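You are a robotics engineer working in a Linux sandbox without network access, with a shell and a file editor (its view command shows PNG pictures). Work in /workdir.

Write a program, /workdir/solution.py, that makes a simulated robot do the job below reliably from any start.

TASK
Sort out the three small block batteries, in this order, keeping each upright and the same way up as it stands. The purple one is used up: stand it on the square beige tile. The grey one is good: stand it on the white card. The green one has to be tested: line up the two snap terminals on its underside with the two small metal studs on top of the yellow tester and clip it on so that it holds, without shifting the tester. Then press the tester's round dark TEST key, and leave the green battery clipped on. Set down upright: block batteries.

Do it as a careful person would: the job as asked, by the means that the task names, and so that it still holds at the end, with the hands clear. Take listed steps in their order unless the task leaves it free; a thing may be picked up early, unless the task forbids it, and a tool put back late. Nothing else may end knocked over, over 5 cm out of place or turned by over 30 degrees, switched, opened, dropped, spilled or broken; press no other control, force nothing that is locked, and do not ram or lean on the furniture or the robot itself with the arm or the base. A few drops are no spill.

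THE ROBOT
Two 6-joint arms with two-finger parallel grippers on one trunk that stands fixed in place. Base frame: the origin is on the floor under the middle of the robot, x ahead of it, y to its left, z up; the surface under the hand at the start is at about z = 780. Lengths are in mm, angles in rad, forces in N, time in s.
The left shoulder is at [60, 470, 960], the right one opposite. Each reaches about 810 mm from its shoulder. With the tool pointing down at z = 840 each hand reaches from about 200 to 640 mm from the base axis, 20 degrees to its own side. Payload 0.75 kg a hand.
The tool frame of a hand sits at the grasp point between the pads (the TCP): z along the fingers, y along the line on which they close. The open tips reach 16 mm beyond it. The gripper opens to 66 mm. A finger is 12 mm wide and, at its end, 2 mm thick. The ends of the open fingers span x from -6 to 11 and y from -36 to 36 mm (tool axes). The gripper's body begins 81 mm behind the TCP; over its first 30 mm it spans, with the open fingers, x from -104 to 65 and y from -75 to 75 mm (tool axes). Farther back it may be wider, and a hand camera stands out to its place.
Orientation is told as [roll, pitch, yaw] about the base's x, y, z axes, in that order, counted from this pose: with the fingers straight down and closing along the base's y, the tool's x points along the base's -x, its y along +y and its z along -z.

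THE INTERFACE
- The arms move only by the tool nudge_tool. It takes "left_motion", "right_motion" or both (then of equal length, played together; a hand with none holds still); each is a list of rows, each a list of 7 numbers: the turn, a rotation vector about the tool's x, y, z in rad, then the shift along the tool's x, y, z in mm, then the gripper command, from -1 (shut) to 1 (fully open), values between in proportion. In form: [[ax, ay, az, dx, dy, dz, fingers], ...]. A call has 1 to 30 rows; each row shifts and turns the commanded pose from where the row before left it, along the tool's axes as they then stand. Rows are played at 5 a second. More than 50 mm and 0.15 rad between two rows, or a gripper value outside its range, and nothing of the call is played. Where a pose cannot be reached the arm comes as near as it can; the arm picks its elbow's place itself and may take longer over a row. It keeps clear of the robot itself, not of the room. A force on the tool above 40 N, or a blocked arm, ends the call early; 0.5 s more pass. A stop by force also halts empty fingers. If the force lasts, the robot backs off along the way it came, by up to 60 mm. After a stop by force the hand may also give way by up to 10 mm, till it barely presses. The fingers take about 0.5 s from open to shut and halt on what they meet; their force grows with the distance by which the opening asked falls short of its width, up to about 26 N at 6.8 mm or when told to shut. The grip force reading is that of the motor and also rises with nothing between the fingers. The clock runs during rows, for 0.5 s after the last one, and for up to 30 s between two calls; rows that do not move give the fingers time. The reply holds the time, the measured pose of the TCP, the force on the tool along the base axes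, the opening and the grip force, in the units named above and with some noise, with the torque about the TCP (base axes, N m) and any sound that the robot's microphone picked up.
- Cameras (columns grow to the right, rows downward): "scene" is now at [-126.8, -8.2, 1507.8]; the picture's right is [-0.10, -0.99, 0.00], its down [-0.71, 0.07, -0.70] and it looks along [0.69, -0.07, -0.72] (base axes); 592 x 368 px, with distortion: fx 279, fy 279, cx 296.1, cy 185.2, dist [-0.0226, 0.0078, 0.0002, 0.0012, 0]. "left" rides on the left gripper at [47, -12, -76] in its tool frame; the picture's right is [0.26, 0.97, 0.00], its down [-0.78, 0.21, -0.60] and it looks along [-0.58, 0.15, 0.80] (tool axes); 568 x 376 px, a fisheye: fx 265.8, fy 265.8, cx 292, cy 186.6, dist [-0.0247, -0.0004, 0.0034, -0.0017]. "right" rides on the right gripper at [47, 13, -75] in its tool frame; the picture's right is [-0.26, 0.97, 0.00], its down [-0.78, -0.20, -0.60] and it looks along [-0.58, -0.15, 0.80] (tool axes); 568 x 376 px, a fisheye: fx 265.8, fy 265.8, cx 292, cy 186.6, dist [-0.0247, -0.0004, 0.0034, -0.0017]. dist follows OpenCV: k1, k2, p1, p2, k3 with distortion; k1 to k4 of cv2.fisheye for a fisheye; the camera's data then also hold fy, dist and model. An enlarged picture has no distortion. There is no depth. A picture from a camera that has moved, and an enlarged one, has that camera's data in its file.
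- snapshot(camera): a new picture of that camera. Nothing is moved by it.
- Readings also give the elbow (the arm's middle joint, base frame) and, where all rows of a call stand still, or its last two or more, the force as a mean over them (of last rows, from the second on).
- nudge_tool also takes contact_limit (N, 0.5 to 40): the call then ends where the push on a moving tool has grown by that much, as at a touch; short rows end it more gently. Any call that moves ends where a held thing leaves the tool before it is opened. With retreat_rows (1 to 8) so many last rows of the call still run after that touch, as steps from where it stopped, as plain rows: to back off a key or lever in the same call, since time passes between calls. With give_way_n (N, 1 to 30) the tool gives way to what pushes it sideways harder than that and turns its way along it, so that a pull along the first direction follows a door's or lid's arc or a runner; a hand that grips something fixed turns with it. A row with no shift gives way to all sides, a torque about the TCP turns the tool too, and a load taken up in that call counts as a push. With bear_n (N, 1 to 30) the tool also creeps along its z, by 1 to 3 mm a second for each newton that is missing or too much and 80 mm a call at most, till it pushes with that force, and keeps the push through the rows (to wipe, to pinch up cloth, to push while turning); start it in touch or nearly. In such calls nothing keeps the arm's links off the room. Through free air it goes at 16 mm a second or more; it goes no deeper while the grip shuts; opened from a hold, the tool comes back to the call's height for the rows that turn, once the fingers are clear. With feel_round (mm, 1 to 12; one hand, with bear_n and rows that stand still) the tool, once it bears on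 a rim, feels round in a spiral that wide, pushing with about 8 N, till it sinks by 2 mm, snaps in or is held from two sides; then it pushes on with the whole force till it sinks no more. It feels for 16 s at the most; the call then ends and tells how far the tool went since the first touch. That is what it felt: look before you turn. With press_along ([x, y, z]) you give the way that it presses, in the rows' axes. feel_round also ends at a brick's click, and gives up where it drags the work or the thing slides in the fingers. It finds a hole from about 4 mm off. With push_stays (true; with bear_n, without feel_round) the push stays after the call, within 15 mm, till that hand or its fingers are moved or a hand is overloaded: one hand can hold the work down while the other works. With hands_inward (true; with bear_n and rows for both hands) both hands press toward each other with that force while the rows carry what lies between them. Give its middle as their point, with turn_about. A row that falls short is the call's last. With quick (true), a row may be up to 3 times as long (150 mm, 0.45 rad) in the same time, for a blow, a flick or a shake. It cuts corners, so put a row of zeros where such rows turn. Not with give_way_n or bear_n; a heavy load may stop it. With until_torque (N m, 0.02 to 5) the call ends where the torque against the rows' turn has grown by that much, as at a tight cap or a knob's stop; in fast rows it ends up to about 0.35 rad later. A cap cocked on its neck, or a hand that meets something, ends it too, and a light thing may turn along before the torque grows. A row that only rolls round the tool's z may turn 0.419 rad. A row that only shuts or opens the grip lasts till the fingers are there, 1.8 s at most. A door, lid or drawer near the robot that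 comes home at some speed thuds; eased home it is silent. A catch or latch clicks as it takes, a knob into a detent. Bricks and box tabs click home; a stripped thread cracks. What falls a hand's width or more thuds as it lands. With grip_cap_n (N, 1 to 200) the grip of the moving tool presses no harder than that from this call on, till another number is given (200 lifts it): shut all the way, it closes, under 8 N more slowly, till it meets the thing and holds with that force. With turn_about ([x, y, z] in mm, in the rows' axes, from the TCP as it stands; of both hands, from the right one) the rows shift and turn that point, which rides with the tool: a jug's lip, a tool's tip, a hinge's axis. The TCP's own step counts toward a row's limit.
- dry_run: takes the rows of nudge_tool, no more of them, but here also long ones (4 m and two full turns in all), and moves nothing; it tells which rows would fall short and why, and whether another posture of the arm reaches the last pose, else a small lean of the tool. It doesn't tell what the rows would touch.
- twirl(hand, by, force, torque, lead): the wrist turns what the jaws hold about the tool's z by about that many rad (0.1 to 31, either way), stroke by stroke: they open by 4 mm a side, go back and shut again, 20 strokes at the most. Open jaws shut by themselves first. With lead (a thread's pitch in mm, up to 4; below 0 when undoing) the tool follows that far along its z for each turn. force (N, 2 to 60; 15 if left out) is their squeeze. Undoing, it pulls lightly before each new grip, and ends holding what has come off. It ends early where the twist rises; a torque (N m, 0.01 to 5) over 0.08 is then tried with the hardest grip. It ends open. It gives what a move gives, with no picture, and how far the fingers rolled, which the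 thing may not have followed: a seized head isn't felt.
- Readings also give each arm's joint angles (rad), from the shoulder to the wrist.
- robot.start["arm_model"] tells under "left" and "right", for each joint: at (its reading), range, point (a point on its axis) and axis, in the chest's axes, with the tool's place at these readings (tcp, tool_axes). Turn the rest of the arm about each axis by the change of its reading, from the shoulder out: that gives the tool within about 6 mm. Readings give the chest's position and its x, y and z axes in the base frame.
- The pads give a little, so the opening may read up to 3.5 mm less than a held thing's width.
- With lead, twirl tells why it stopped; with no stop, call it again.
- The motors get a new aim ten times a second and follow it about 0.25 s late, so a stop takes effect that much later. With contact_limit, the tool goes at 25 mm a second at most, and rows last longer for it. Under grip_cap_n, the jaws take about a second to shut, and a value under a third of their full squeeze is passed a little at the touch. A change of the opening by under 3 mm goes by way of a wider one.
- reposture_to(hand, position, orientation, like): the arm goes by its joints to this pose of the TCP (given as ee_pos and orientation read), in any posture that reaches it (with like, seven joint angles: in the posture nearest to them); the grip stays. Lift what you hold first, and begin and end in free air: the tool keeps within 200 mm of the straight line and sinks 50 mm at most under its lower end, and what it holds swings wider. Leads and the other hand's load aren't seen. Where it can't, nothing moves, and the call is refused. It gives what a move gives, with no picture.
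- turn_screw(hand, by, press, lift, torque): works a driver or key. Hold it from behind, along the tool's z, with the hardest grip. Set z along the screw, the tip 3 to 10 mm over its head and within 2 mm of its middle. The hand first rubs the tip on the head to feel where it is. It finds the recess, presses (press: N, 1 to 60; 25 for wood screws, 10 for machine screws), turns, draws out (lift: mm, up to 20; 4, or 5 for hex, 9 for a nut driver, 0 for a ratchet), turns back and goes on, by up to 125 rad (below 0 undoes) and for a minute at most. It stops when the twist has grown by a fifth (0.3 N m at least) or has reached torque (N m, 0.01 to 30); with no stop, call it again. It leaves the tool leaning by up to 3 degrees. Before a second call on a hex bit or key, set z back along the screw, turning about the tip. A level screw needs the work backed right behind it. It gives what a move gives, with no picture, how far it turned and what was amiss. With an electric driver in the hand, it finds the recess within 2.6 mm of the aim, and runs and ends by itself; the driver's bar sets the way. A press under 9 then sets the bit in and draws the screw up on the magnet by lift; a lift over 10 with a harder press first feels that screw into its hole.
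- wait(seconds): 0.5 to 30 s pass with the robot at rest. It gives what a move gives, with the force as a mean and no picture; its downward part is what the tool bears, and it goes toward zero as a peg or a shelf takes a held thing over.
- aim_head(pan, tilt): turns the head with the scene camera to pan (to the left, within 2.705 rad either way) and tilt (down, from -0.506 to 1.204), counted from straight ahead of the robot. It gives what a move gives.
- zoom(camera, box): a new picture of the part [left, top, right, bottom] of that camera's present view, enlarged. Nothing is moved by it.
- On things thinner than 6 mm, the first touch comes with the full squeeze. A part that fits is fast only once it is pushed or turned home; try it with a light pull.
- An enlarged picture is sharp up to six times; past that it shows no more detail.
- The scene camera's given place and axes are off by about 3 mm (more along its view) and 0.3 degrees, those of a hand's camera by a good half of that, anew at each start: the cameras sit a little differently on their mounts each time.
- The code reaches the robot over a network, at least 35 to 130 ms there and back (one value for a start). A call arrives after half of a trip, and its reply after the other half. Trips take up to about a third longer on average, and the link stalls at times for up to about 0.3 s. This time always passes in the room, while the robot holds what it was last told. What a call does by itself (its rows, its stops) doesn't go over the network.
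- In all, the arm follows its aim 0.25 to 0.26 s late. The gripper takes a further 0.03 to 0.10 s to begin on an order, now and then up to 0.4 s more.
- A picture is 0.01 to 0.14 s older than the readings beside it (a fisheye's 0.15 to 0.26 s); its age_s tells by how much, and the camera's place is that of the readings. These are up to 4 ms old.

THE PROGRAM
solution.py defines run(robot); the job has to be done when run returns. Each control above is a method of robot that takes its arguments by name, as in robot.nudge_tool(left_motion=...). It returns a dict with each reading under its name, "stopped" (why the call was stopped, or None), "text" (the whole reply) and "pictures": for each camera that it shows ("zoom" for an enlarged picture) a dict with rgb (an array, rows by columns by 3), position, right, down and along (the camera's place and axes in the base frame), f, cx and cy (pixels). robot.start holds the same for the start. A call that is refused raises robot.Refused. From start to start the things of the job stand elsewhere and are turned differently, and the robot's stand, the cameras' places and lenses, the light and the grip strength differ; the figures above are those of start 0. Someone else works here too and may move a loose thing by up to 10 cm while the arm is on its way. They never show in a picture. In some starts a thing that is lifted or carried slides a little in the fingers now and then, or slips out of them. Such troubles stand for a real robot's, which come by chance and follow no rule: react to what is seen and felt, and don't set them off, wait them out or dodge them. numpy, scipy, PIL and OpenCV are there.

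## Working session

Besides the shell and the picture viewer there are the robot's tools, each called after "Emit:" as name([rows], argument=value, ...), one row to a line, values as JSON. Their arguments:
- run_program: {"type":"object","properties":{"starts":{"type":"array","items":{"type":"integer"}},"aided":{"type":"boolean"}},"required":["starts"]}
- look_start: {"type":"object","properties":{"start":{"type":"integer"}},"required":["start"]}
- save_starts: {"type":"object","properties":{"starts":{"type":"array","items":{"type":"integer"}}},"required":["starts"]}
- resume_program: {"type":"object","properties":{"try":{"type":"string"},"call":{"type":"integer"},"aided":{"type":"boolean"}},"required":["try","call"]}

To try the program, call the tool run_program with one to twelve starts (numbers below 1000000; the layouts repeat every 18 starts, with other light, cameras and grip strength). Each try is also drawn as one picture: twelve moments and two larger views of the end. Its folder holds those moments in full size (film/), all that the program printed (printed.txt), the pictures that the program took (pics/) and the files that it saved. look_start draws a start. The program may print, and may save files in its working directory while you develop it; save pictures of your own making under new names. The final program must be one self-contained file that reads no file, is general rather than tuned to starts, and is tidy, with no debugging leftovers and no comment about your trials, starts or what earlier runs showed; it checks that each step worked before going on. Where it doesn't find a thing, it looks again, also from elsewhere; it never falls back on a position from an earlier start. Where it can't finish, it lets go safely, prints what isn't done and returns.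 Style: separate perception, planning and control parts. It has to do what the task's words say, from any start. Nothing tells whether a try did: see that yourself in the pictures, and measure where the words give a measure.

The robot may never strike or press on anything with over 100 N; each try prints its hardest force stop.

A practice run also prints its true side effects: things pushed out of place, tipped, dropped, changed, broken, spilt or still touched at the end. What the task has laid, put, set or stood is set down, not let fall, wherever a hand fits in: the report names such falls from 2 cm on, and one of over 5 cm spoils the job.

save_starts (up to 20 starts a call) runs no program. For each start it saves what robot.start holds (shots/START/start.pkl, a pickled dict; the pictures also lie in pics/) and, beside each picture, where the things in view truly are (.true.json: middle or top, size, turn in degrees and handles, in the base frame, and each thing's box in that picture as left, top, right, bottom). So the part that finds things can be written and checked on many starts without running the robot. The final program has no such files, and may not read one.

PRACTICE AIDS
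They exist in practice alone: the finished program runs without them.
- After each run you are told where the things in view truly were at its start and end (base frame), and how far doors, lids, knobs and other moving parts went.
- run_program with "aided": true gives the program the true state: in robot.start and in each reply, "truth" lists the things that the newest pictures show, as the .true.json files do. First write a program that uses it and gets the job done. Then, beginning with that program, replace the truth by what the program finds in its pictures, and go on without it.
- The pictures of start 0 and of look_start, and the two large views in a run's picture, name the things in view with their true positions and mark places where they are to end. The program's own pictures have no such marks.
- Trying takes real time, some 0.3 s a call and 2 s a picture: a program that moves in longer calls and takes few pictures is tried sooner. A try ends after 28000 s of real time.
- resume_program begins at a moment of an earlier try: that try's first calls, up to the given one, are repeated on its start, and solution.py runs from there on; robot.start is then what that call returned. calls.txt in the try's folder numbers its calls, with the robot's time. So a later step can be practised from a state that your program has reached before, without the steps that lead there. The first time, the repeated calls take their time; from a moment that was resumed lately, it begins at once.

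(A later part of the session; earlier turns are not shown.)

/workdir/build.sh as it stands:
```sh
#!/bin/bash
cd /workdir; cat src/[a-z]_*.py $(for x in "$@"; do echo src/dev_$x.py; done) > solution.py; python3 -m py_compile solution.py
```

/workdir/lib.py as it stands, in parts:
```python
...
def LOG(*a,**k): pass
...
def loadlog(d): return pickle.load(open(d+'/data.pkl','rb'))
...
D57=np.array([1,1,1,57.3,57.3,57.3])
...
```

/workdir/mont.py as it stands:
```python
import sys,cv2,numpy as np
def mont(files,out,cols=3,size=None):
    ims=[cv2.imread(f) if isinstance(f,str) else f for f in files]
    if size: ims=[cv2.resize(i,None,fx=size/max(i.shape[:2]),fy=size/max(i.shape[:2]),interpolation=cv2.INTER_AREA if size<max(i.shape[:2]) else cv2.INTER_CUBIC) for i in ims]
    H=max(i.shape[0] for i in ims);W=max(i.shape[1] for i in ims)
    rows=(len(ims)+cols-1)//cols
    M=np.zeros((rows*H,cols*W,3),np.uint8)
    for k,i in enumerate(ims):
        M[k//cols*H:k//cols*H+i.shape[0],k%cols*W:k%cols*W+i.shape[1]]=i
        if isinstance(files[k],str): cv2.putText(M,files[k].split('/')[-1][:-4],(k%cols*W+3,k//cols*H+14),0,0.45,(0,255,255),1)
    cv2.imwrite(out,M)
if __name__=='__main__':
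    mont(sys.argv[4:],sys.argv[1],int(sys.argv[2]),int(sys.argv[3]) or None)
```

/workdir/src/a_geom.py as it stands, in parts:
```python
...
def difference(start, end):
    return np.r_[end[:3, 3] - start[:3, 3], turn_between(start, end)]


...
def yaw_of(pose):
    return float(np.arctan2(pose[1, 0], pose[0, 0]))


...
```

```bash
cd /workdir; cat > final.sh <<'EOF'
#!/bin/bash
cd /workdir; cat src/[a-z]_*.py | grep -v '^\s*LOG(' > solution.py; python3 -m py_compile solution.py; grep -n LOG solution.py; awk 'length>120{print FILENAME": "FNR": "length}' solution.py; python3 -m pyflakes solution.py 2>/dev/null
EOF
chmod +x final.sh; ./final.sh; cp solution.py final_v0.py; ./build.sh log; cat lib.py rel.py slides.py showm.py; ls runs | tail -30
```

```text
solution.py: 476: 122
solution.py: 916: 121
import glob,pickle,json,os,sys
_src=''.join(open(f).read() for f in sorted(glob.glob('/workdir/src/[a-z]_*.py')))
exec(compile(_src,'core','exec'))
from mont import mont
np.set_printoptions(precision=2,suppress=True,linewidth=200)
def loadrun(d):
    D=pickle.load(open(d+'/data.pkl','rb'))
    for p in D['pics']:
        if 'pic' in p and p['pic']['rgb'].ndim==1: p['pic']['rgb']=cv2.imdecode(p['pic']['rgb'],1)
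    return D
def bgr(p): return np.ascontiguousarray(p.rgb[:,:,::-1].astype(np.uint8))
SH={'purple block battery':PURPLE,'grey block battery':GREY,'green block battery':GREEN,'fuse and battery tester':TESTER,'ceramic tile':TILE,'job card':CARD}
def truth(D,n): t=D['truth'][n];return SH[n].standing(t['centre'],np.radians(t['yaw']))
def draw(p,shape,pose,im=None,txt=None,col=(0,0,255)):
    if im is None:
        im=bgr(p);cs,_=cv2.findContours(p.hidden,cv2.RETR_LIST,cv2.CHAIN_APPROX_SIMPLE);cv2.drawContours(im,cs,-1,(255,0,0),1)
    for u in Trace(p,shape,pose).pixels: cv2.circle(im,tuple(int(v) for v in np.clip(u*16,-1e6,1e6)),14,col,-1,cv2.LINE_AA,4)
    if txt: cv2.putText(im,txt,(4,im.shape[0]-8),0,.6,(0,255,255),2)
    return im

def LOG(*a,**k): pass
NM={s.name:s for s in THINGS}
def loadlog(d): return pickle.load(open(d+'/data.pkl','rb'))
def pic(e):
    p=Picture.__new__(Picture);p.__dict__.update(e['picture']);p.rgb=cv2.imdecode(p.rgb,1).astype(np.float32);p.hidden=cv2.imdecode(p.hidden,0);return p
D57=np.array([1,1,1,57.3,57.3,57.3])
def fpic(f):
    d=json.load(open(f.replace('.png','.json')));d['rgb']=cv2.imread(f)[:,:,::-1];return Picture(d)
from lib import *
np.set_printoptions(precision=1)
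for d in sys.argv[1:]:
    L=loadlog(d)['log'];tr=None
    for e in L:
        if e['tag']=='call' and e['truth']: tr={t['name']:t for t in e['truth']}
        if e['tag']=='look' and e['shape']=='tester' and e.get('held') is not None and 'green block battery' in tr:
            t=tr['fuse and battery tester'];g=tr['green block battery'];T=level_pose([*t['centre'][:2],793],np.radians(t['yaw']))
            est=T@inverse(e['seen'])@e['held'];tool=T@inverse(e['seen']);hd=turn(UP*tool_angles(tool)[2])
            print(d[-8:],e['call'],'err(fwd,left,up)',(est[:3,3]-g['centre'])@hd,'tilt est',np.degrees(np.cross(UP,est[:3,2])@hd)[:2],'true',g['tilt'],'lean %.0f'%np.degrees(tool_angles(tool)[1]),'gap',e['gap'],'bias',e['error']*D57)
from lib import *
np.set_printoptions(precision=1)
ims=[]
for d in sys.argv[1:]:
    L=loadlog(d)['log'];tr={};last={};pose=None;lp=None
    for e in L:
        if e['tag']=='send': pose=e['pose'];gap=e['gap']
        if e['tag']=='call' and e['truth']:
            tr={t['name']:t for t in e['truth']}
            for n,t in tr.items():
                if n in last and 'battery' not in n[-7:] and np.linalg.norm(np.subtract(t['centre'],last[n]))>3: print(d[-12:],e['call'],'MOVED',n,last[n],t['centre'])
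                last[n]=t['centre']
        if e['tag']=='in_hand': lp=e
        if e['tag']=='held' and e['held'] is not None and np.abs(difference(e['before'],e['held'])*D57).max()>3.5:
            t=tr.get(e['shape'].replace(' ',' block '));est=pose@e['held']
            print(d[-12:],e['call'],e['shape'][:5],'lean %.0f gap %.1f'%(np.degrees(tool_angles(pose)[1]),gap),'slid',difference(e['before'],e['held'])*D57,'est',est[:3,3],'tilt %.0f'%np.degrees(tilt_of(est)),'true',t and (t['centre'],t['tilt'],t['foot_top_z']))
            ims.append(draw(pic(lp),NM[e['shape']],lp['fit']['pose'],txt='%s %d %.2f'%(d.split('start')[1],e['call'],lp['fit']['support'])))
if ims: mont(ims[:12],'pics/m.png',min(6,len(ims)),320)
from lib import *
# showm.py cols size run:a-b ...
ims=[]
for a in sys.argv[3:]:
    d,r=a.split(':');lo,hi=map(int,r.split('-'))
    for e in loadlog('runs/'+d)['log']:
        if 'picture' in e and lo<=e['call']<=hi:
            p=pic(e);f=e.get('fit')
            if f: ims.append(draw(p,NM[e['shape']],f['pose'],txt='%d %s %.2f %.2f %.2f'%(e['call'],e['tag'],f['support'],f['weakest'],f['in_view'])))
            else: ims.append(cv2.putText(bgr(p),'%d %s %s'%(e['call'],e['tag'],e.get('shape')),(4,20),0,.6,(0,255,255),2))
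c=int(sys.argv[1]);print(len(ims));mont(ims[:c*4],'pics/m.png',min(c,len(ims)),int(sys.argv[2]))
011_start5
011_start6
012_start10
012_start2
012_start4
012_start7
012_start8
012_start9
013_start11
013_start12
013_start13
013_start15
013_start16
013_start17
013_start18
013_start19
013_start20
013_start7
014_start21
014_start22
014_start23
014_start24
014_start25
014_start26
014_start27
014_start28
014_start29
014_start30
014_start31
014_start32
```

Emit:
run_program(starts=[33,34,35,36,37,38,39,40,41,42,43,44])

```text
start 33: the program ran to its end; ended at 202 s after 195 calls; force stops 0; side effects: none; picture: runs/015_start33/film.png
truly, at the start (base frame, mm): purple block battery middle [507.0, 53.0, 803.0], turned -161.0 degrees; ceramic tile middle [442.0, 239.0, 784.0], turned 112.0 degrees; grey block battery middle [390.0, -288.0, 803.0], turned -45.0 degrees; job card middle [384.0, -468.0, 780.0], turned 170.0 degrees; fuse and battery tester middle [427.0, -99.0, 795.0], turned 94.0 degrees; test key middle [404.0, -78.0, 806.0], slid to -0.0 (shut 0.0, open 2.0); green block battery middle [460.0, -210.0, 803.0], turned -180.0 degrees; spare 2 A fuse middle [560.0, -205.0, 783.0], turned 144.0 degrees; spare 5 A fuse middle [600.0, -205.0, 783.0], turned -160.0 degrees; relay board middle [630.0, -290.0, 788.0], turned 166.0 degrees; sleeved earth link middle [601.0, 13.0, 783.0], turned -161.0 degrees; spare heat sink middle [580.0, 210.0, 791.0], turned -90.0 degrees; cord cover plate middle [672.0, -516.0, 818.0], turned 164.0 degrees; tuner board middle [620.0, 96.0, 786.0], turned -180.0 degrees
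truly, at the end (base frame, mm): purple block battery middle [442.0, 239.0, 811.0], turned -120.0 degrees; ceramic tile middle [442.0, 239.0, 784.0], turned 112.0 degrees; grey block battery middle [383.0, -468.0, 804.0], turned -80.0 degrees; job card middle [384.0, -468.0, 780.0], turned 170.0 degrees; fuse and battery tester middle [427.0, -99.0, 795.0], turned 94.0 degrees; test key middle [404.0, -78.0, 806.0], slid to -0.0 (shut 0.0, open 2.0); bass speaker box middle [610.0, -688.0, 814.0], turned 180.0 degrees; cord cover plate middle [672.0, -516.0, 818.0], turned 164.0 degrees; button board middle [630.0, 580.0, 786.0], turned -163.0 degrees; paste spreader middle [600.0, 380.0, 784.0], turned 156.0 degrees; ink pad middle [690.0, 680.0, 785.0], turned -167.0 degrees; thermal paste tin middle [565.0, 295.0, 789.0], turned -180.0 degrees
truly, parts that move: test key slides from 0 (shut) to 2 (open) mm: -0 at the start, -0 to 1.5 on the way, -0 at the end; board holder jaw slides from 0 (shut) to 22 (open) mm: -0 at the start, -0 to -0 on the way, -0 at the end
  clip [155] [ 0.7  0.2 -1.3  0.   0.   0.1] 0.0 heard: snap
  key [184] [ 0.4 -0.3 -0.3  0.2 -0.5  0.3] None heard: click
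The job is done.

start 34: the program ran to its end; ended at 207 s after 194 calls; force stops 0; side effects: none; picture: runs/015_start34/film.png
truly, at the start (base frame, mm): purple block battery middle [389.0, 111.0, 803.0], turned 54.0 degrees; ceramic tile middle [456.0, 293.0, 784.0], turned -167.0 degrees; grey block battery middle [503.0, -289.0, 803.0], turned 109.0 degrees; job card middle [397.0, -410.0, 780.0], turned 41.0 degrees; fuse and battery tester middle [462.0, -62.0, 795.0], turned 36.0 degrees; test key middle [467.0, -31.0, 806.0], slid to -0.0 (shut 0.0, open 2.0); green block battery middle [460.0, -160.0, 803.0], turned 180.0 degrees; relay board middle [630.0, -240.0, 788.0], turned 166.0 degrees; sleeved earth link middle [601.0, 63.0, 783.0], turned -161.0 degrees; cord cover plate middle [672.0, -467.0, 818.0], turned 164.0 degrees; mains connector middle [703.0, -418.0, 808.0], turned 180.0 degrees; tuner board middle [620.0, 146.0, 786.0], turned 180.0 degrees; spare heat sink middle [580.0, 260.0, 791.0], turned -90.0 degrees; board holder jaw middle [770.0, -179.0, 822.0], slid to -0.0 (shut 0.0, open 22.0); board holder middle [770.0, -230.0, 800.0], turned 180.0 degrees; solder reel middle [694.0, 40.0, 813.0], turned 180.0 degrees
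truly, at the end (base frame, mm): purple block battery middle [456.0, 291.0, 811.0], turned 60.0 degrees; ceramic tile middle [456.0, 293.0, 784.0], turned -167.0 degrees; grey block battery middle [399.0, -410.0, 804.0], turned 100.0 degrees; job card middle [397.0, -410.0, 780.0], turned 41.0 degrees; fuse and battery tester middle [462.0, -62.0, 795.0], turned 36.0 degrees; test key middle [467.0, -31.0, 806.0], slid to -0.0 (shut 0.0, open 2.0); bass speaker box middle [610.0, -638.0, 814.0], turned 180.0 degrees; button board middle [630.0, 630.0, 786.0], turned -163.0 degrees; paste spreader middle [600.0, 430.0, 784.0], turned 156.0 degrees; cord cover plate middle [672.0, -467.0, 818.0], turned 164.0 degrees; thermal paste tin middle [565.0, 345.0, 789.0], turned 180.0 degrees; ink pad middle [690.0, 730.0, 785.0], turned -167.0 degrees
truly, parts that move: test key slides from 0 (shut) to 2 (open) mm: -0 at the start, -0 to 1.5 on the way, -0 at the end; board holder jaw slides from 0 (shut) to 22 (open) mm: -0 at the start, -0 to -0 on the way, -0 at the end
  clip [152] [-0.   0.3 -0.4  0.2 -0.   0.1] 0.0 heard: snap
  key [183] [ 0.4  0.7 -1.5  0.  -0.4  0.3] None heard: click
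The job is done.

start 35: the program ran to its end; ended at 206 s after 188 calls; force stops 0; side effects: none; picture: runs/015_start35/film.png
truly, at the start (base frame, mm): purple block battery middle [488.0, 247.0, 803.0], turned 128.0 degrees; ceramic tile middle [382.0, 212.0, 784.0], turned 171.0 degrees; grey block battery middle [414.0, -203.0, 803.0], turned 4.0 degrees; job card middle [372.0, -274.0, 780.0], turned -28.0 degrees; fuse and battery tester middle [453.0, -11.0, 795.0], turned -86.0 degrees; test key middle [477.0, -31.0, 806.0], slid to -0.0 (shut 0.0, open 2.0); green block battery middle [460.0, -110.0, 803.0], turned 180.0 degrees; sleeved earth link middle [601.0, 113.0, 783.0], turned -161.0 degrees; spare heat sink middle [580.0, 310.0, 791.0], turned -90.0 degrees; tuner board middle [620.0, 196.0, 786.0], turned 180.0 degrees; thermal paste tin middle [565.0, 395.0, 789.0], turned 180.0 degrees; relay board middle [630.0, -190.0, 788.0], turned 166.0 degrees; solder reel middle [694.0, 90.0, 813.0], turned 180.0 degrees
truly, at the end (base frame, mm): purple block battery middle [382.0, 211.0, 811.0], turned 140.0 degrees; ceramic tile middle [382.0, 212.0, 784.0], turned 171.0 degrees; grey block battery middle [374.0, -274.0, 804.0], turned -40.0 degrees; job card middle [372.0, -274.0, 780.0], turned -28.0 degrees; fuse and battery tester middle [453.0, -12.0, 795.0], turned -85.0 degrees; test key middle [477.0, -32.0, 806.0], slid to -0.0 (shut 0.0, open 2.0); bass speaker box middle [610.0, -588.0, 814.0], turned 180.0 degrees; paste spreader middle [600.0, 480.0, 784.0], turned 156.0 degrees; thermal paste tin middle [565.0, 395.0, 789.0], turned 180.0 degrees; button board middle [630.0, 680.0, 786.0], turned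 -163.0 degrees; flux brush middle [405.0, -940.0, 786.0], turned 180.0 degrees; cord cover plate middle [672.0, -417.0, 818.0], turned 164.0 degrees; spare heat sink middle [580.0, 310.0, 791.0], turned -90.0 degrees; sleeved mains lead middle [688.0, -395.0, 826.0]
truly, parts that move: test key slides from 0 (shut) to 2 (open) mm: -0 at the start, -0 to 1.5 on the way, -0 at the end; board holder jaw slides from 0 (shut) to 22 (open) mm: -0 at the start, -0 to -0 on the way, -0 at the end
  clip [146] [ 0.5 -0.7  1.3  0.   0.3  0. ] 0.0 heard: snap
  key [177] [ 1.1 -0.8  1.8  0.2 -0.5 -0.2] None heard: click
The job is done.

start 36: the program ran to its end; ended at 205 s after 196 calls; force stops 0; side effects: none; picture: runs/015_start36/film.png
truly, at the start (base frame, mm): purple block battery middle [443.0, 288.0, 803.0], turned -97.0 degrees; ceramic tile middle [310.0, 207.0, 784.0], turned 115.0 degrees; grey block battery middle [432.0, -216.0, 803.0], turned -76.0 degrees; job card middle [356.0, -297.0, 780.0], turned 100.0 degrees; fuse and battery tester middle [435.0, -1.0, 795.0], turned 72.0 degrees; test key middle [421.0, 27.0, 806.0], slid to -0.0 (shut 0.0, open 2.0); green block battery middle [460.0, -160.0, 803.0], turned 180.0 degrees; spare 2 A fuse middle [560.0, -155.0, 783.0], turned 144.0 degrees; spare 5 A fuse middle [600.0, -155.0, 783.0], turned -160.0 degrees; relay board middle [630.0, -240.0, 788.0], turned 166.0 degrees; spare heat sink middle [580.0, 260.0, 791.0], turned -90.0 degrees; sleeved earth link middle [601.0, 63.0, 783.0], turned -161.0 degrees; tuner board middle [620.0, 146.0, 786.0], turned 180.0 degrees; thermal paste tin middle [565.0, 345.0, 789.0], turned 180.0 degrees; cord cover plate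 middle [672.0, -467.0, 818.0], turned 164.0 degrees; brass wool pot middle [710.0, -50.0, 800.0], turned 180.0 degrees
truly, at the end (base frame, mm): purple block battery middle [310.0, 205.0, 811.0], turned -120.0 degrees; ceramic tile middle [310.0, 207.0, 784.0], turned 115.0 degrees; grey block battery middle [355.0, -297.0, 804.0], turned -60.0 degrees; job card middle [356.0, -297.0, 780.0], turned 100.0 degrees; fuse and battery tester middle [435.0, -1.0, 795.0], turned 72.0 degrees; test key middle [421.0, 26.0, 806.0], slid to -0.0 (shut 0.0, open 2.0); bass speaker box middle [610.0, -638.0, 814.0], turned 180.0 degrees; button board middle [630.0, 630.0, 786.0], turned -163.0 degrees; paste spreader middle [600.0, 430.0, 784.0], turned 156.0 degrees; thermal paste tin middle [565.0, 345.0, 789.0], turned 180.0 degrees; cord cover plate middle [672.0, -467.0, 818.0], turned 164.0 degrees; ink pad middle [690.0, 730.0, 785.0], turned -167.0 degrees; flux brush middle [405.0, -990.0, 786.0], turned 180.0 degrees
truly, parts that move: test key slides from 0 (shut) to 2 (open) mm: -0 at the start, -0 to 1.5 on the way, -0 at the end; board holder jaw slides from 0 (shut) to 22 (open) mm: -0 at the start, -0 to -0 on the way, -0 at the end
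  clip [153] [ 0.1 -0.1 -0.3  0.2 -0.3  0.2] 0.0 heard: snap
  key [185] [ 0.7 -0.7 -2.4 -0.6 -0.4 -0.4] None heard: click
The job is done.

start 37: the program ran to its end; ended at 272 s after 264 calls; force stops 0; side effects: none; picture: runs/015_start37/film.png
truly, at the start (base frame, mm): purple block battery middle [340.0, 185.0, 803.0], turned -52.0 degrees; ceramic tile middle [391.0, 300.0, 784.0], turned -42.0 degrees; grey block battery middle [328.0, -145.0, 803.0], turned 67.0 degrees; job card middle [304.0, -257.0, 780.0], turned -130.0 degrees; fuse and battery tester middle [397.0, -3.0, 795.0], turned 163.0 degrees; test key middle [370.0, -18.0, 806.0], slid to -0.0 (shut 0.0, open 2.0); spare heat sink middle [530.0, 310.0, 791.0], turned -90.0 degrees; sleeved earth link middle [551.0, 113.0, 783.0], turned -161.0 degrees; tuner board middle [570.0, 196.0, 786.0], turned 180.0 degrees; thermal paste tin middle [515.0, 395.0, 789.0], turned 180.0 degrees; green block battery middle [410.0, -110.0, 803.0], turned 180.0 degrees; solder reel middle [644.0, 90.0, 813.0], turned 180.0 degrees; spare 2 A fuse middle [510.0, -105.0, 783.0], turned 144.0 degrees; brass wool pot middle [660.0, 0.0, 800.0], turned 180.0 degrees; paste spreader middle [550.0, 480.0, 784.0], turned 156.0 degrees; soldering iron middle [750.0, 35.0, 825.0], turned -90.0 degrees
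truly, at the end (base frame, mm): purple block battery middle [390.0, 300.0, 811.0], turned -40.0 degrees; ceramic tile middle [391.0, 300.0, 784.0], turned -42.0 degrees; grey block battery middle [302.0, -257.0, 804.0], turned 40.0 degrees; job card middle [304.0, -257.0, 780.0], turned -130.0 degrees; fuse and battery tester middle [346.0, -19.0, 795.0], turned 164.0 degrees; test key middle [319.0, -34.0, 806.0], slid to -0.0 (shut 0.0, open 2.0); bass speaker box middle [560.0, -588.0, 814.0], turned 180.0 degrees; paste spreader middle [550.0, 480.0, 784.0], turned 156.0 degrees; thermal paste tin middle [515.0, 395.0, 789.0], turned 180.0 degrees; button board middle [580.0, 680.0, 786.0], turned -163.0 degrees; cord cover plate middle [622.0, -417.0, 818.0], turned 164.0 degrees; spare heat sink middle [530.0, 310.0, 791.0], turned -90.0 degrees; sleeved mains lead middle [638.0, -395.0, 826.0]; flux brush middle [355.0, -940.0, 786.0], turned 180.0 degrees; backlight strip middle [655.0, 430.0, 787.0], turned 180.0 degrees; ink pad middle [640.0, 780.0, 785.0], turned -167.0 degrees
truly, parts that move: test key slides from 0 (shut) to 2 (open) mm: -0 at the start, -0 to 1.5 on the way, -0 at the end; board holder jaw slides from 0 (shut) to 22 (open) mm: -0 at the start, -0 to -0 on the way, -0 at the end
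Trouble: the tester is not where it was.
  clip [222] [-0.4  0.5 -0.3  0.3  0.1  0.2] 0.0 heard: snap
  key [253] [-0.1  0.3 -0.2  0.6 -0.4 -0.3] None heard: click
The job is done.

start 38: the program ran to its end; ended at 210 s after 211 calls; force stops 0; side effects: none; picture: runs/015_start38/film.png
truly, at the start (base frame, mm): purple block battery middle [419.0, 186.0, 803.0], turned 140.0 degrees; ceramic tile middle [273.0, 297.0, 784.0], turned 77.0 degrees; grey block battery middle [316.0, -255.0, 803.0], turned -66.0 degrees; job card middle [271.0, -361.0, 780.0], turned 148.0 degrees; fuse and battery tester middle [322.0, 49.0, 795.0], turned 8.0 degrees; test key middle [341.0, 74.0, 806.0], slid to -0.0 (shut 0.0, open 2.0); green block battery middle [410.0, -160.0, 803.0], turned 180.0 degrees; spare 2 A fuse middle [510.0, -155.0, 783.0], turned 144.0 degrees; spare 5 A fuse middle [550.0, -155.0, 783.0], turned -160.0 degrees; relay board middle [580.0, -240.0, 788.0], turned 166.0 degrees; brass wool pot middle [660.0, -50.0, 800.0], turned 180.0 degrees; sleeved earth link middle [551.0, 63.0, 783.0], turned -161.0 degrees; board holder jaw middle [720.0, -179.0, 822.0], slid to -0.0 (shut 0.0, open 22.0); mains connector middle [653.0, -418.0, 808.0], turned 180.0 degrees; cord cover plate middle [622.0, -467.0, 818.0], turned 164.0 degrees; spare heat sink middle [530.0, 260.0, 791.0], turned -90.0 degrees
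truly, at the end (base frame, mm): purple block battery middle [273.0, 296.0, 811.0], turned 140.0 degrees; ceramic tile middle [273.0, 297.0, 784.0], turned 77.0 degrees; grey block battery middle [270.0, -360.0, 804.0], turned -60.0 degrees; job card middle [271.0, -361.0, 780.0], turned 148.0 degrees; fuse and battery tester middle [321.0, 47.0, 795.0], turned 8.0 degrees; test key middle [340.0, 72.0, 806.0], slid to -0.0 (shut 0.0, open 2.0); bass speaker box middle [560.0, -638.0, 814.0], turned 180.0 degrees; button board middle [580.0, 630.0, 786.0], turned -163.0 degrees; paste spreader middle [550.0, 430.0, 784.0], turned 156.0 degrees; cord cover plate middle [622.0, -467.0, 818.0], turned 164.0 degrees; thermal paste tin middle [515.0, 345.0, 789.0], turned 180.0 degrees; ink pad middle [640.0, 730.0, 785.0], turned -167.0 degrees; mains connector middle [653.0, -418.0, 808.0], turned 180.0 degrees; backlight strip middle [655.0, 380.0, 787.0], turned 180.0 degrees; spare heat sink middle [530.0, 260.0, 791.0], turned -90.0 degrees
truly, parts that move: test key slides from 0 (shut) to 2 (open) mm: -0 at the start, -0 to 1.5 on the way, -0 at the end; board holder jaw slides from 0 (shut) to 22 (open) mm: -0 at the start, -0 to -0 on the way, -0 at the end
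  clip [163] [-0.7 -0.4 -1.3 -0.1 -0.1 -0.2] 0.0 heard: snap
  key [196] [ 0.2  0.1  1.1 -0.3  0.  -0.1] None heard: click
The job is done.

start 39: the program ran to its end; ended at 213 s after 204 calls; force stops 0; side effects: none; picture: runs/015_start39/film.png
truly, at the start (base frame, mm): purple block battery middle [375.0, 145.0, 803.0], turned -111.0 degrees; ceramic tile middle [384.0, 284.0, 784.0], turned 149.0 degrees; grey block battery middle [382.0, -340.0, 803.0], turned -178.0 degrees; job card middle [297.0, -378.0, 780.0], turned 8.0 degrees; fuse and battery tester middle [284.0, 22.0, 795.0], turned 15.0 degrees; test key middle [300.0, 49.0, 806.0], slid to -0.0 (shut 0.0, open 2.0); green block battery middle [410.0, -160.0, 803.0], turned 180.0 degrees; spare 2 A fuse middle [510.0, -155.0, 783.0], turned 144.0 degrees; sleeved earth link middle [551.0, 63.0, 783.0], turned -161.0 degrees; spare 5 A fuse middle [550.0, -155.0, 783.0], turned -160.0 degrees; relay board middle [580.0, -240.0, 788.0], turned 166.0 degrees; tuner board middle [570.0, 146.0, 786.0], turned 180.0 degrees; spare heat sink middle [530.0, 260.0, 791.0], turned -90.0 degrees; solder reel middle [644.0, 40.0, 813.0], turned 180.0 degrees; thermal paste tin middle [515.0, 345.0, 789.0], turned 180.0 degrees; brass wool pot middle [660.0, -50.0, 800.0], turned 180.0 degrees
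truly, at the end (base frame, mm): purple block battery middle [384.0, 282.0, 811.0], turned -120.0 degrees; ceramic tile middle [384.0, 284.0, 784.0], turned 149.0 degrees; grey block battery middle [298.0, -378.0, 804.0], turned -160.0 degrees; job card middle [297.0, -378.0, 780.0], turned 8.0 degrees; fuse and battery tester middle [284.0, 22.0, 795.0], turned 15.0 degrees; test key middle [300.0, 49.0, 806.0], slid to -0.0 (shut 0.0, open 2.0); bass speaker box middle [560.0, -638.0, 814.0], turned 180.0 degrees; button board middle [580.0, 630.0, 786.0], turned -163.0 degrees; cord cover plate middle [622.0, -467.0, 818.0], turned 164.0 degrees; paste spreader middle [550.0, 430.0, 784.0], turned 156.0 degrees; thermal paste tin middle [515.0, 345.0, 789.0], turned 180.0 degrees; mains connector middle [653.0, -418.0, 808.0], turned 180.0 degrees; ink pad middle [640.0, 730.0, 785.0], turned -167.0 degrees; backlight strip middle [655.0, 380.0, 787.0], turned 180.0 degrees; spare heat sink middle [530.0, 260.0, 791.0], turned -90.0 degrees
truly, parts that move: test key slides from 0 (shut) to 2 (open) mm: -0 at the start, -0 to 1.5 on the way, -0 at the end; board holder jaw slides from 0 (shut) to 22 (open) mm: -0 at the start, -0 to -0 on the way, -0 at the end
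 slid [39] [ 0.2 -0.1  1.3  0.1  4.7 -0.1]
  clip [161] [ 0.5  1.3 -1.4  0.1 -0.3  0. ] 0.0 heard: snap
  key [193] [ 0.3  0.4 -3.3 -0.1  0.1  0.4] None heard: click
The job is done.

start 40: the program ran to its end; ended at 225 s after 207 calls; force stops 0; side effects: none; picture: runs/015_start40/film.png
truly, at the start (base frame, mm): purple block battery middle [509.0, 91.0, 803.0], turned -70.0 degrees; ceramic tile middle [467.0, 300.0, 784.0], turned 39.0 degrees; grey block battery middle [441.0, -228.0, 803.0], turned -83.0 degrees; job card middle [377.0, -375.0, 780.0], turned -114.0 degrees; fuse and battery tester middle [462.0, -25.0, 795.0], turned -36.0 degrees; green block battery middle [510.0, -160.0, 803.0], turned 180.0 degrees; sleeved earth link middle [651.0, 63.0, 783.0], turned -161.0 degrees; spare heat sink middle [630.0, 260.0, 791.0], turned -90.0 degrees; tuner board middle [670.0, 146.0, 786.0], turned 180.0 degrees; thermal paste tin middle [615.0, 345.0, 789.0], turned 180.0 degrees
truly, at the end (base frame, mm): purple block battery middle [469.0, 300.0, 811.0], turned -39.0 degrees; ceramic tile middle [467.0, 300.0, 784.0], turned 39.0 degrees; grey block battery middle [376.0, -375.0, 804.0], turned -79.0 degrees; job card middle [377.0, -375.0, 780.0], turned -114.0 degrees; fuse and battery tester middle [462.0, -25.0, 795.0], turned -36.0 degrees; test key middle [493.0, -20.0, 806.0], slid to -0.0 (shut 0.0, open 2.0); bass speaker box middle [660.0, -638.0, 814.0], turned 180.0 degrees; button board middle [680.0, 630.0, 786.0], turned -163.0 degrees; paste spreader middle [650.0, 430.0, 784.0], turned 156.0 degrees; thermal paste tin middle [615.0, 345.0, 789.0], turned 180.0 degrees
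truly, parts that move: test key slides from 0 (shut) to 2 (open) mm: -0 at the start, -0 to 1.5 on the way, -0 at the end; board holder jaw slides from 0 (shut) to 22 (open) mm: -0 at the start, -0 to -0 on the way, -0 at the end
 slid [129] [ 0.7  0.1  5.1 -0.2 -0.8 -0. ]
 slid [149] [-0.  -0.1  4.1  0.1  1.2 -0.1]
  clip [163] [ 1.1  0.4 -2.4  0.2 -0.1  0.3] 0.0 heard: snap
  key [196] [-0.2  0.1 -2.6 -0.1 -0.1  0. ] None heard: click
The job is done.

start 41: the program ran to its end; ended at 229 s after 203 calls; force stops 0; side effects: none; picture: runs/015_start41/film.png
truly, at the start (base frame, mm): purple block battery middle [508.0, 115.0, 803.0], turned -24.0 degrees; ceramic tile middle [386.0, 183.0, 784.0], turned -53.0 degrees; grey block battery middle [439.0, -210.0, 803.0], turned 57.0 degrees; job card middle [370.0, -380.0, 780.0], turned -148.0 degrees; fuse and battery tester middle [553.0, -98.0, 795.0], turned 41.0 degrees; test key middle [555.0, -67.0, 806.0], slid to -0.0 (shut 0.0, open 2.0); green block battery middle [510.0, -210.0, 803.0], turned -180.0 degrees; relay board middle [680.0, -290.0, 788.0], turned 166.0 degrees; sleeved earth link middle [651.0, 13.0, 783.0], turned -161.0 degrees; spare heat sink middle [630.0, 210.0, 791.0], turned -90.0 degrees; cord cover plate middle [722.0, -516.0, 818.0], turned 164.0 degrees; tuner board middle [670.0, 96.0, 786.0], turned -180.0 degrees; mains connector middle [754.0, -468.0, 808.0], turned 180.0 degrees; thermal paste tin middle [615.0, 295.0, 789.0], turned -180.0 degrees; board holder jaw middle [820.0, -228.0, 822.0], slid to -0.0 (shut 0.0, open 22.0); board holder middle [820.0, -280.0, 800.0], turned -180.0 degrees
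truly, at the end (base frame, mm): purple block battery middle [387.0, 183.0, 811.0], turned -39.0 degrees; ceramic tile middle [386.0, 183.0, 784.0], turned -53.0 degrees; grey block battery middle [371.0, -380.0, 804.0], turned 20.0 degrees; job card middle [370.0, -380.0, 780.0], turned -148.0 degrees; fuse and battery tester middle [553.0, -98.0, 795.0], turned 41.0 degrees; test key middle [555.0, -67.0, 806.0], slid to -0.0 (shut 0.0, open 2.0); bass speaker box middle [660.0, -688.0, 814.0], turned 180.0 degrees; button board middle [680.0, 580.0, 786.0], turned -163.0 degrees; cord cover plate middle [722.0, -516.0, 818.0], turned 164.0 degrees; paste spreader middle [650.0, 380.0, 784.0], turned 156.0 degrees
truly, parts that move: test key slides from 0 (shut) to 2 (open) mm: -0 at the start, -0 to 1.5 on the way, -0 at the end; board holder jaw slides from 0 (shut) to 22 (open) mm: -0 at the start, -0 to -0 on the way, -0 at the end
  clip [160] [ 0.2 -1.2 -0.4 -0.1 -0.   0.1] 0.0 heard: snap
  key [192] [-0.1  0.7 -0.6  0.4 -0.4  0.4] None heard: click
The job is done.

start 42: the program ran to its end; ended at 210 s after 199 calls; force stops 0; side effects: none; picture: runs/015_start42/film.png
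truly, at the start (base frame, mm): purple block battery middle [375.0, 64.0, 803.0], turned -120.0 degrees; ceramic tile middle [397.0, 236.0, 784.0], turned 65.0 degrees; grey block battery middle [482.0, -347.0, 803.0], turned -13.0 degrees; job card middle [320.0, -322.0, 780.0], turned 77.0 degrees; fuse and battery tester middle [396.0, -115.0, 795.0], turned 12.0 degrees; test key middle [413.0, -89.0, 806.0], slid to -0.0 (shut 0.0, open 2.0); green block battery middle [460.0, -210.0, 803.0], turned -180.0 degrees; sleeved earth link middle [601.0, 13.0, 783.0], turned -161.0 degrees; spare heat sink middle [580.0, 210.0, 791.0], turned -90.0 degrees; tuner board middle [620.0, 96.0, 786.0], turned -180.0 degrees; thermal paste tin middle [565.0, 295.0, 789.0], turned -180.0 degrees; spare 5 A fuse middle [600.0, -205.0, 783.0], turned -160.0 degrees; relay board middle [630.0, -290.0, 788.0], turned 166.0 degrees; solder reel middle [694.0, -10.0, 813.0], turned -180.0 degrees; brass wool pot middle [710.0, -100.0, 800.0], turned -180.0 degrees
truly, at the end (base frame, mm): purple block battery middle [398.0, 236.0, 811.0], turned -120.0 degrees; ceramic tile middle [397.0, 236.0, 784.0], turned 65.0 degrees; grey block battery middle [320.0, -320.0, 804.0], turned -60.0 degrees; job card middle [320.0, -322.0, 780.0], turned 77.0 degrees; fuse and battery tester middle [396.0, -115.0, 795.0], turned 12.0 degrees; test key middle [413.0, -89.0, 806.0], slid to -0.0 (shut 0.0, open 2.0); bass speaker box middle [610.0, -688.0, 814.0], turned 180.0 degrees; button board middle [630.0, 580.0, 786.0], turned -163.0 degrees; cord cover plate middle [672.0, -516.0, 818.0], turned 164.0 degrees; paste spreader middle [600.0, 380.0, 784.0], turned 156.0 degrees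; ink pad middle [690.0, 680.0, 785.0], turned -167.0 degrees; thermal paste tin middle [565.0, 295.0, 789.0], turned -180.0 degrees; mains connector middle [704.0, -468.0, 808.0], turned 180.0 degrees
truly, parts that move: test key slides from 0 (shut) to 2 (open) mm: -0 at the start, -0 to 1.5 on the way, -0 at the end; board holder jaw slides from 0 (shut) to 22 (open) mm: -0 at the start, -0 to -0 on the way, -0 at the end
  clip [155] [ 0.5 -0.6 -1.1  0.5 -0.5 -0.2] 0.0 heard: snap
  key [188] [ 0.6  0.6 -4.1  0.6 -0.5  0.4] None heard: click
The job is done.

start 43: the program ran to its end; ended at 228 s after 204 calls; force stops 0; side effects: none; picture: runs/015_start43/film.png
truly, at the start (base frame, mm): purple block battery middle [397.0, 72.0, 803.0], turned 141.0 degrees; ceramic tile middle [468.0, 245.0, 784.0], turned 170.0 degrees; grey block battery middle [549.0, -184.0, 803.0], turned -116.0 degrees; job card middle [468.0, -457.0, 780.0], turned 123.0 degrees; fuse and battery tester middle [462.0, -37.0, 795.0], turned -32.0 degrees; green block battery middle [510.0, -210.0, 803.0], turned 180.0 degrees; spare heat sink middle [630.0, 210.0, 791.0], turned -90.0 degrees; sleeved earth link middle [651.0, 13.0, 783.0], turned -161.0 degrees; tuner board middle [670.0, 96.0, 786.0], turned 180.0 degrees; thermal paste tin middle [615.0, 295.0, 789.0], turned 180.0 degrees; relay board middle [680.0, -290.0, 788.0], turned 166.0 degrees
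truly, at the end (base frame, mm): purple block battery middle [468.0, 244.0, 811.0], turned 140.0 degrees; ceramic tile middle [468.0, 245.0, 784.0], turned 170.0 degrees; grey block battery middle [468.0, -456.0, 804.0], turned -180.0 degrees; job card middle [468.0, -457.0, 780.0], turned 123.0 degrees; fuse and battery tester middle [462.0, -37.0, 795.0], turned -32.0 degrees; test key middle [492.0, -30.0, 806.0], slid to -0.0 (shut 0.0, open 2.0); bass speaker box middle [660.0, -688.0, 814.0], turned 180.0 degrees; button board middle [680.0, 580.0, 786.0], turned -163.0 degrees; cord cover plate middle [722.0, -517.0, 818.0], turned 164.0 degrees
truly, parts that move: test key slides from 0 (shut) to 2 (open) mm: -0 at the start, -0 to 1.5 on the way, -0 at the end; board holder jaw slides from 0 (shut) to 22 (open) mm: -0 at the start, -0 to -0 on the way, -0 at the end
  clip [162] [ 0.5  0.6 -0.9  0.3 -0.   0.2] 0.0 heard: snap
  key [193] [ 0.7  0.8  0.   0.3 -0.4 -0.3] None heard: click
The job is done.

start 44: the program ran to its end; ended at 217 s after 193 calls; force stops 0; side effects: none; picture: runs/015_start44/film.png
truly, at the start (base frame, mm): purple block battery middle [470.0, 43.0, 803.0], turned -139.0 degrees; ceramic tile middle [455.0, 253.0, 784.0], turned -9.0 degrees; grey block battery middle [484.0, -301.0, 803.0], turned 36.0 degrees; job card middle [394.0, -314.0, 780.0], turned -43.0 degrees; fuse and battery tester middle [411.0, -88.0, 795.0], turned 103.0 degrees; test key middle [384.0, -72.0, 806.0], slid to -0.0 (shut 0.0, open 2.0); green block battery middle [510.0, -210.0, 803.0], turned 180.0 degrees; sleeved earth link middle [651.0, 13.0, 783.0], turned -161.0 degrees; spare heat sink middle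 [630.0, 210.0, 791.0], turned -90.0 degrees; tuner board middle [670.0, 96.0, 786.0], turned 180.0 degrees; thermal paste tin middle [615.0, 295.0, 789.0], turned 180.0 degrees; relay board middle [680.0, -290.0, 788.0], turned 166.0 degrees; solder reel middle [744.0, -10.0, 813.0], turned 180.0 degrees
truly, at the end (base frame, mm): purple block battery middle [455.0, 253.0, 811.0], turned -120.0 degrees; ceramic tile middle [455.0, 253.0, 784.0], turned -9.0 degrees; grey block battery middle [393.0, -314.0, 804.0], turned 40.0 degrees; job card middle [394.0, -314.0, 780.0], turned -43.0 degrees; fuse and battery tester middle [410.0, -89.0, 795.0], turned 103.0 degrees; test key middle [384.0, -72.0, 806.0], slid to -0.0 (shut 0.0, open 2.0); bass speaker box middle [660.0, -688.0, 814.0], turned 180.0 degrees; button board middle [680.0, 580.0, 786.0], turned -163.0 degrees; cord cover plate middle [722.0, -517.0, 818.0], turned 164.0 degrees
truly, parts that move: test key slides from 0 (shut) to 2 (open) mm: -0 at the start, -0 to 1.5 on the way, -0 at the end; board holder jaw slides from 0 (shut) to 22 (open) mm: -0 at the start, -0 to -0 on the way, -0 at the end
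  clip [153] [-0.7 -0.3  0.7 -0.4  0.3 -0.3] 0.0 heard: snap
  key [182] [-0.1 -0.1 -0.5 -0.  -0.4 -0.3] None heard: click
The job is done.
```

View /workdir/runs/015_start37/film.png

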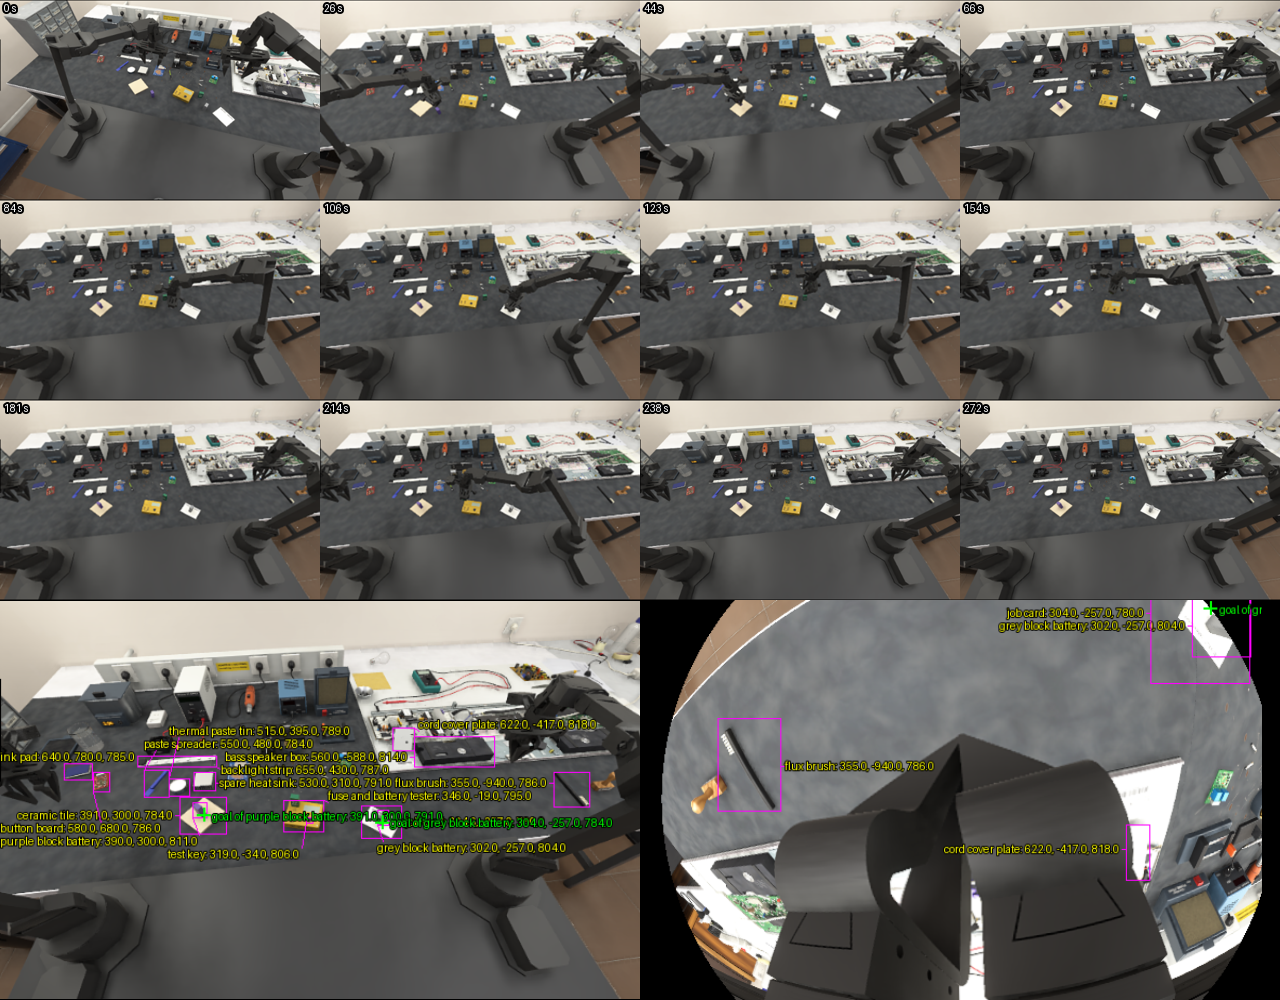

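```bash
cd /workdir; cat > tl.py <<'EOF'
from lib import *
np.set_printoptions(precision=0)
d=sys.argv[1];lo,hi=(map(int,sys.argv[2].split('-')) if len(sys.argv)>2 else (0,9999))
t=0
for e in loadlog('runs/'+d)['log']:
    if e['tag']=='call' and e['t']: t=e['t']
    if not lo<=e['call']<=hi: continue
    if e['tag']=='world': print(e['call'],t,'world',{k[:6]:(p[:3,3],round(np.degrees(yaw_of(p)))) for k,p in e['world'].items()})
    if e['tag']=='grasp': print(e['call'],t,'grasp',e['shape'],e['side'],np.degrees(e['angles']),e['width'],e['gap'],round(e['cost'],1),round(e['z']))
    if e['tag']=='from_hand': f=e['fit'];print(e['call'],t,'from_hand',e['shape'],'sup %.2f weak %.2f view %.2f'%(f['support'],f['weakest'],f['in_view']),difference(e['expected'],f['pose'])*D57)
EOF
python3 tl.py 015_start37 | sed 's/array//g' | cut -c1-260
```

```text
13 10.3 world {'tile': (([398., 307., 784.]), 48), 'card': (([ 309., -254.,  780.]), 50), 'tester': (([404.,   1., 793.]), 163), 'purple': (([347., 191., 803.]), 128), 'grey b': (([ 334., -142.,  803.]), 66), 'green ': (([ 417., -107.,  803.]), 0)}
13 10.3 grasp purple battery left [  0.   0. -52.] 26.0 50.0 1.2 5
17 26.7 from_hand purple battery sup 1.00 weak 1.00 view 0.96 [-13. -16.   2.  -4.   1.   3.]
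20 29.2 from_hand purple battery sup 1.00 weak 1.00 view 1.00 [ 2. -0.  2. -0. -0.  0.]
25 34.2 from_hand purple battery sup 1.00 weak 1.00 view 1.00 [ 1.  0. -1.  1. -0.  0.]
27 35.8 from_hand purple battery sup 0.99 weak 0.91 view 0.75 [-1. -1.  0.  0. -0.  0.]
38 46.6 from_hand tile sup 1.00 weak 1.00 view 0.59 [-3.  2. -1. -0. -0. -0.]
61 66.1 world {'tile': (([398., 307., 784.]), 48), 'card': (([ 309., -255.,  780.]), 50), 'tester': (([405.,   1., 793.]), 163), 'purple': (([398., 307., 811.]), 139), 'grey b': (([ 334., -142.,  803.]), 67), 'green ': (([ 417., -107.,  803.]), 0)}
61 66.1 grasp grey battery right [ 0.  0. 67.] 26.0 50.0 1.2 5
65 74.3 from_hand grey battery sup 1.00 weak 1.00 view 1.00 [-9.  4. -3.  2. -0. -2.]
68 76.9 from_hand grey battery sup 1.00 weak 1.00 view 1.00 [ 0. -1.  1.  0. -0. -0.]
71 80.0 from_hand grey battery sup 0.86 weak 0.05 view 1.00 [ 1.  0. -0. -1.  0.  0.]
73 81.5 from_hand grey battery sup 0.86 weak 0.11 view 1.00 [ 1. -0.  1. -0.  0.  0.]
86 94.0 from_hand card sup 1.00 weak 1.00 view 0.57 [ 1. -2.  2.  0. -0. -1.]
111 116.0 world {'tile': (([398., 307., 784.]), 48), 'card': (([ 309., -255.,  780.]), 50), 'tester': (([405.,   1., 793.]), 163), 'purple': (([398., 307., 811.]), 139), 'grey b': (([ 307., -255.,  803.]), 41), 'green ': (([ 417., -107.,  803.]), 0)}
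111 116.0 grasp green battery right [ -0. -26.  90.] 17.0 41.0 2.9 5
114 123.9 from_hand green battery sup 0.97 weak 0.64 view 1.00 [-0. -1.  0. -2.  1. -1.]
117 126.4 from_hand green battery sup 1.00 weak 1.00 view 1.00 [-0. -1.  0. -0. -0.  0.]
120 129.5 from_hand green battery sup 0.99 weak 0.89 view 1.00 [-0. -2.  0.  0.  0. -0.]
122 131.1 from_hand green battery sup 0.98 weak 0.84 view 1.00 [-0.  0.  1.  0.  0. -0.]
136 145.7 from_hand tester sup 0.21 weak 0.00 view 0.27 [-28.  -7. -18.  -5.  -1.   3.]
180 182.2 world {'tile': (([398., 307., 784.]), 48), 'card': (([ 309., -255.,  780.]), 50), 'tester': (([353., -15., 793.]), 164), 'purple': (([398., 307., 811.]), 139), 'grey b': (([ 307., -255.,  803.]), 41), 'green ': (([ 419., -108.,  803.]), -41)}
180 182.2 grasp green battery right [  0. -10.  49.] 17.0 41.0 1.4 5
183 190.1 from_hand green battery sup 1.00 weak 1.00 view 1.00 [-10.   3.   0.   3.  -0.  -3.]
186 192.7 from_hand green battery sup 0.99 weak 0.95 view 1.00 [ 1.  1.  0. -0.  0.  0.]
189 195.7 from_hand green battery sup 1.00 weak 1.00 view 1.00 [ 0. -0. -0. -0. -0. -0.]
191 197.3 from_hand green battery sup 0.91 weak 0.09 view 1.00 [ 0. -0.  0. -0. -0. -0.]
207 213.0 from_hand tester sup 1.00 weak 1.00 view 0.49 [-1.  2.  1. -1.  1. -0.]
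209 214.3 from_hand tester sup 1.00 weak 1.00 view 0.49 [-0. -0.  0.  0. -0.  0.]
214 218.1 from_hand tester sup 1.00 weak 1.00 view 0.44 [-0. -0. -0. -0. -0. -0.]
235 238.4 world {'tile': (([398., 307., 784.]), 48), 'card': (([ 309., -255.,  780.]), 50), 'tester': (([353., -15., 793.]), 164), 'purple': (([398., 307., 811.]), 139), 'grey b': (([ 307., -255.,  803.]), 41), 'green ': (([386.,   7., 829.]), -15)}
238 246.3 from_hand tester sup 1.00 weak 1.00 view 0.61 [-1.  2. -1.  1. -1.  1.]
241 249.3 from_hand tester sup 1.00 weak 1.00 view 0.45 [ 1. -0.  0. -0. -0. -0.]
264 270.9 world {'tile': (([398., 307., 784.]), 48), 'card': (([ 309., -255.,  780.]), 50), 'tester': (([353., -15., 793.]), 164), 'purple': (([398., 307., 811.]), 139), 'grey b': (([ 307., -255.,  803.]), 41), 'green ': (([386.,   7., 829.]), -16)}
```

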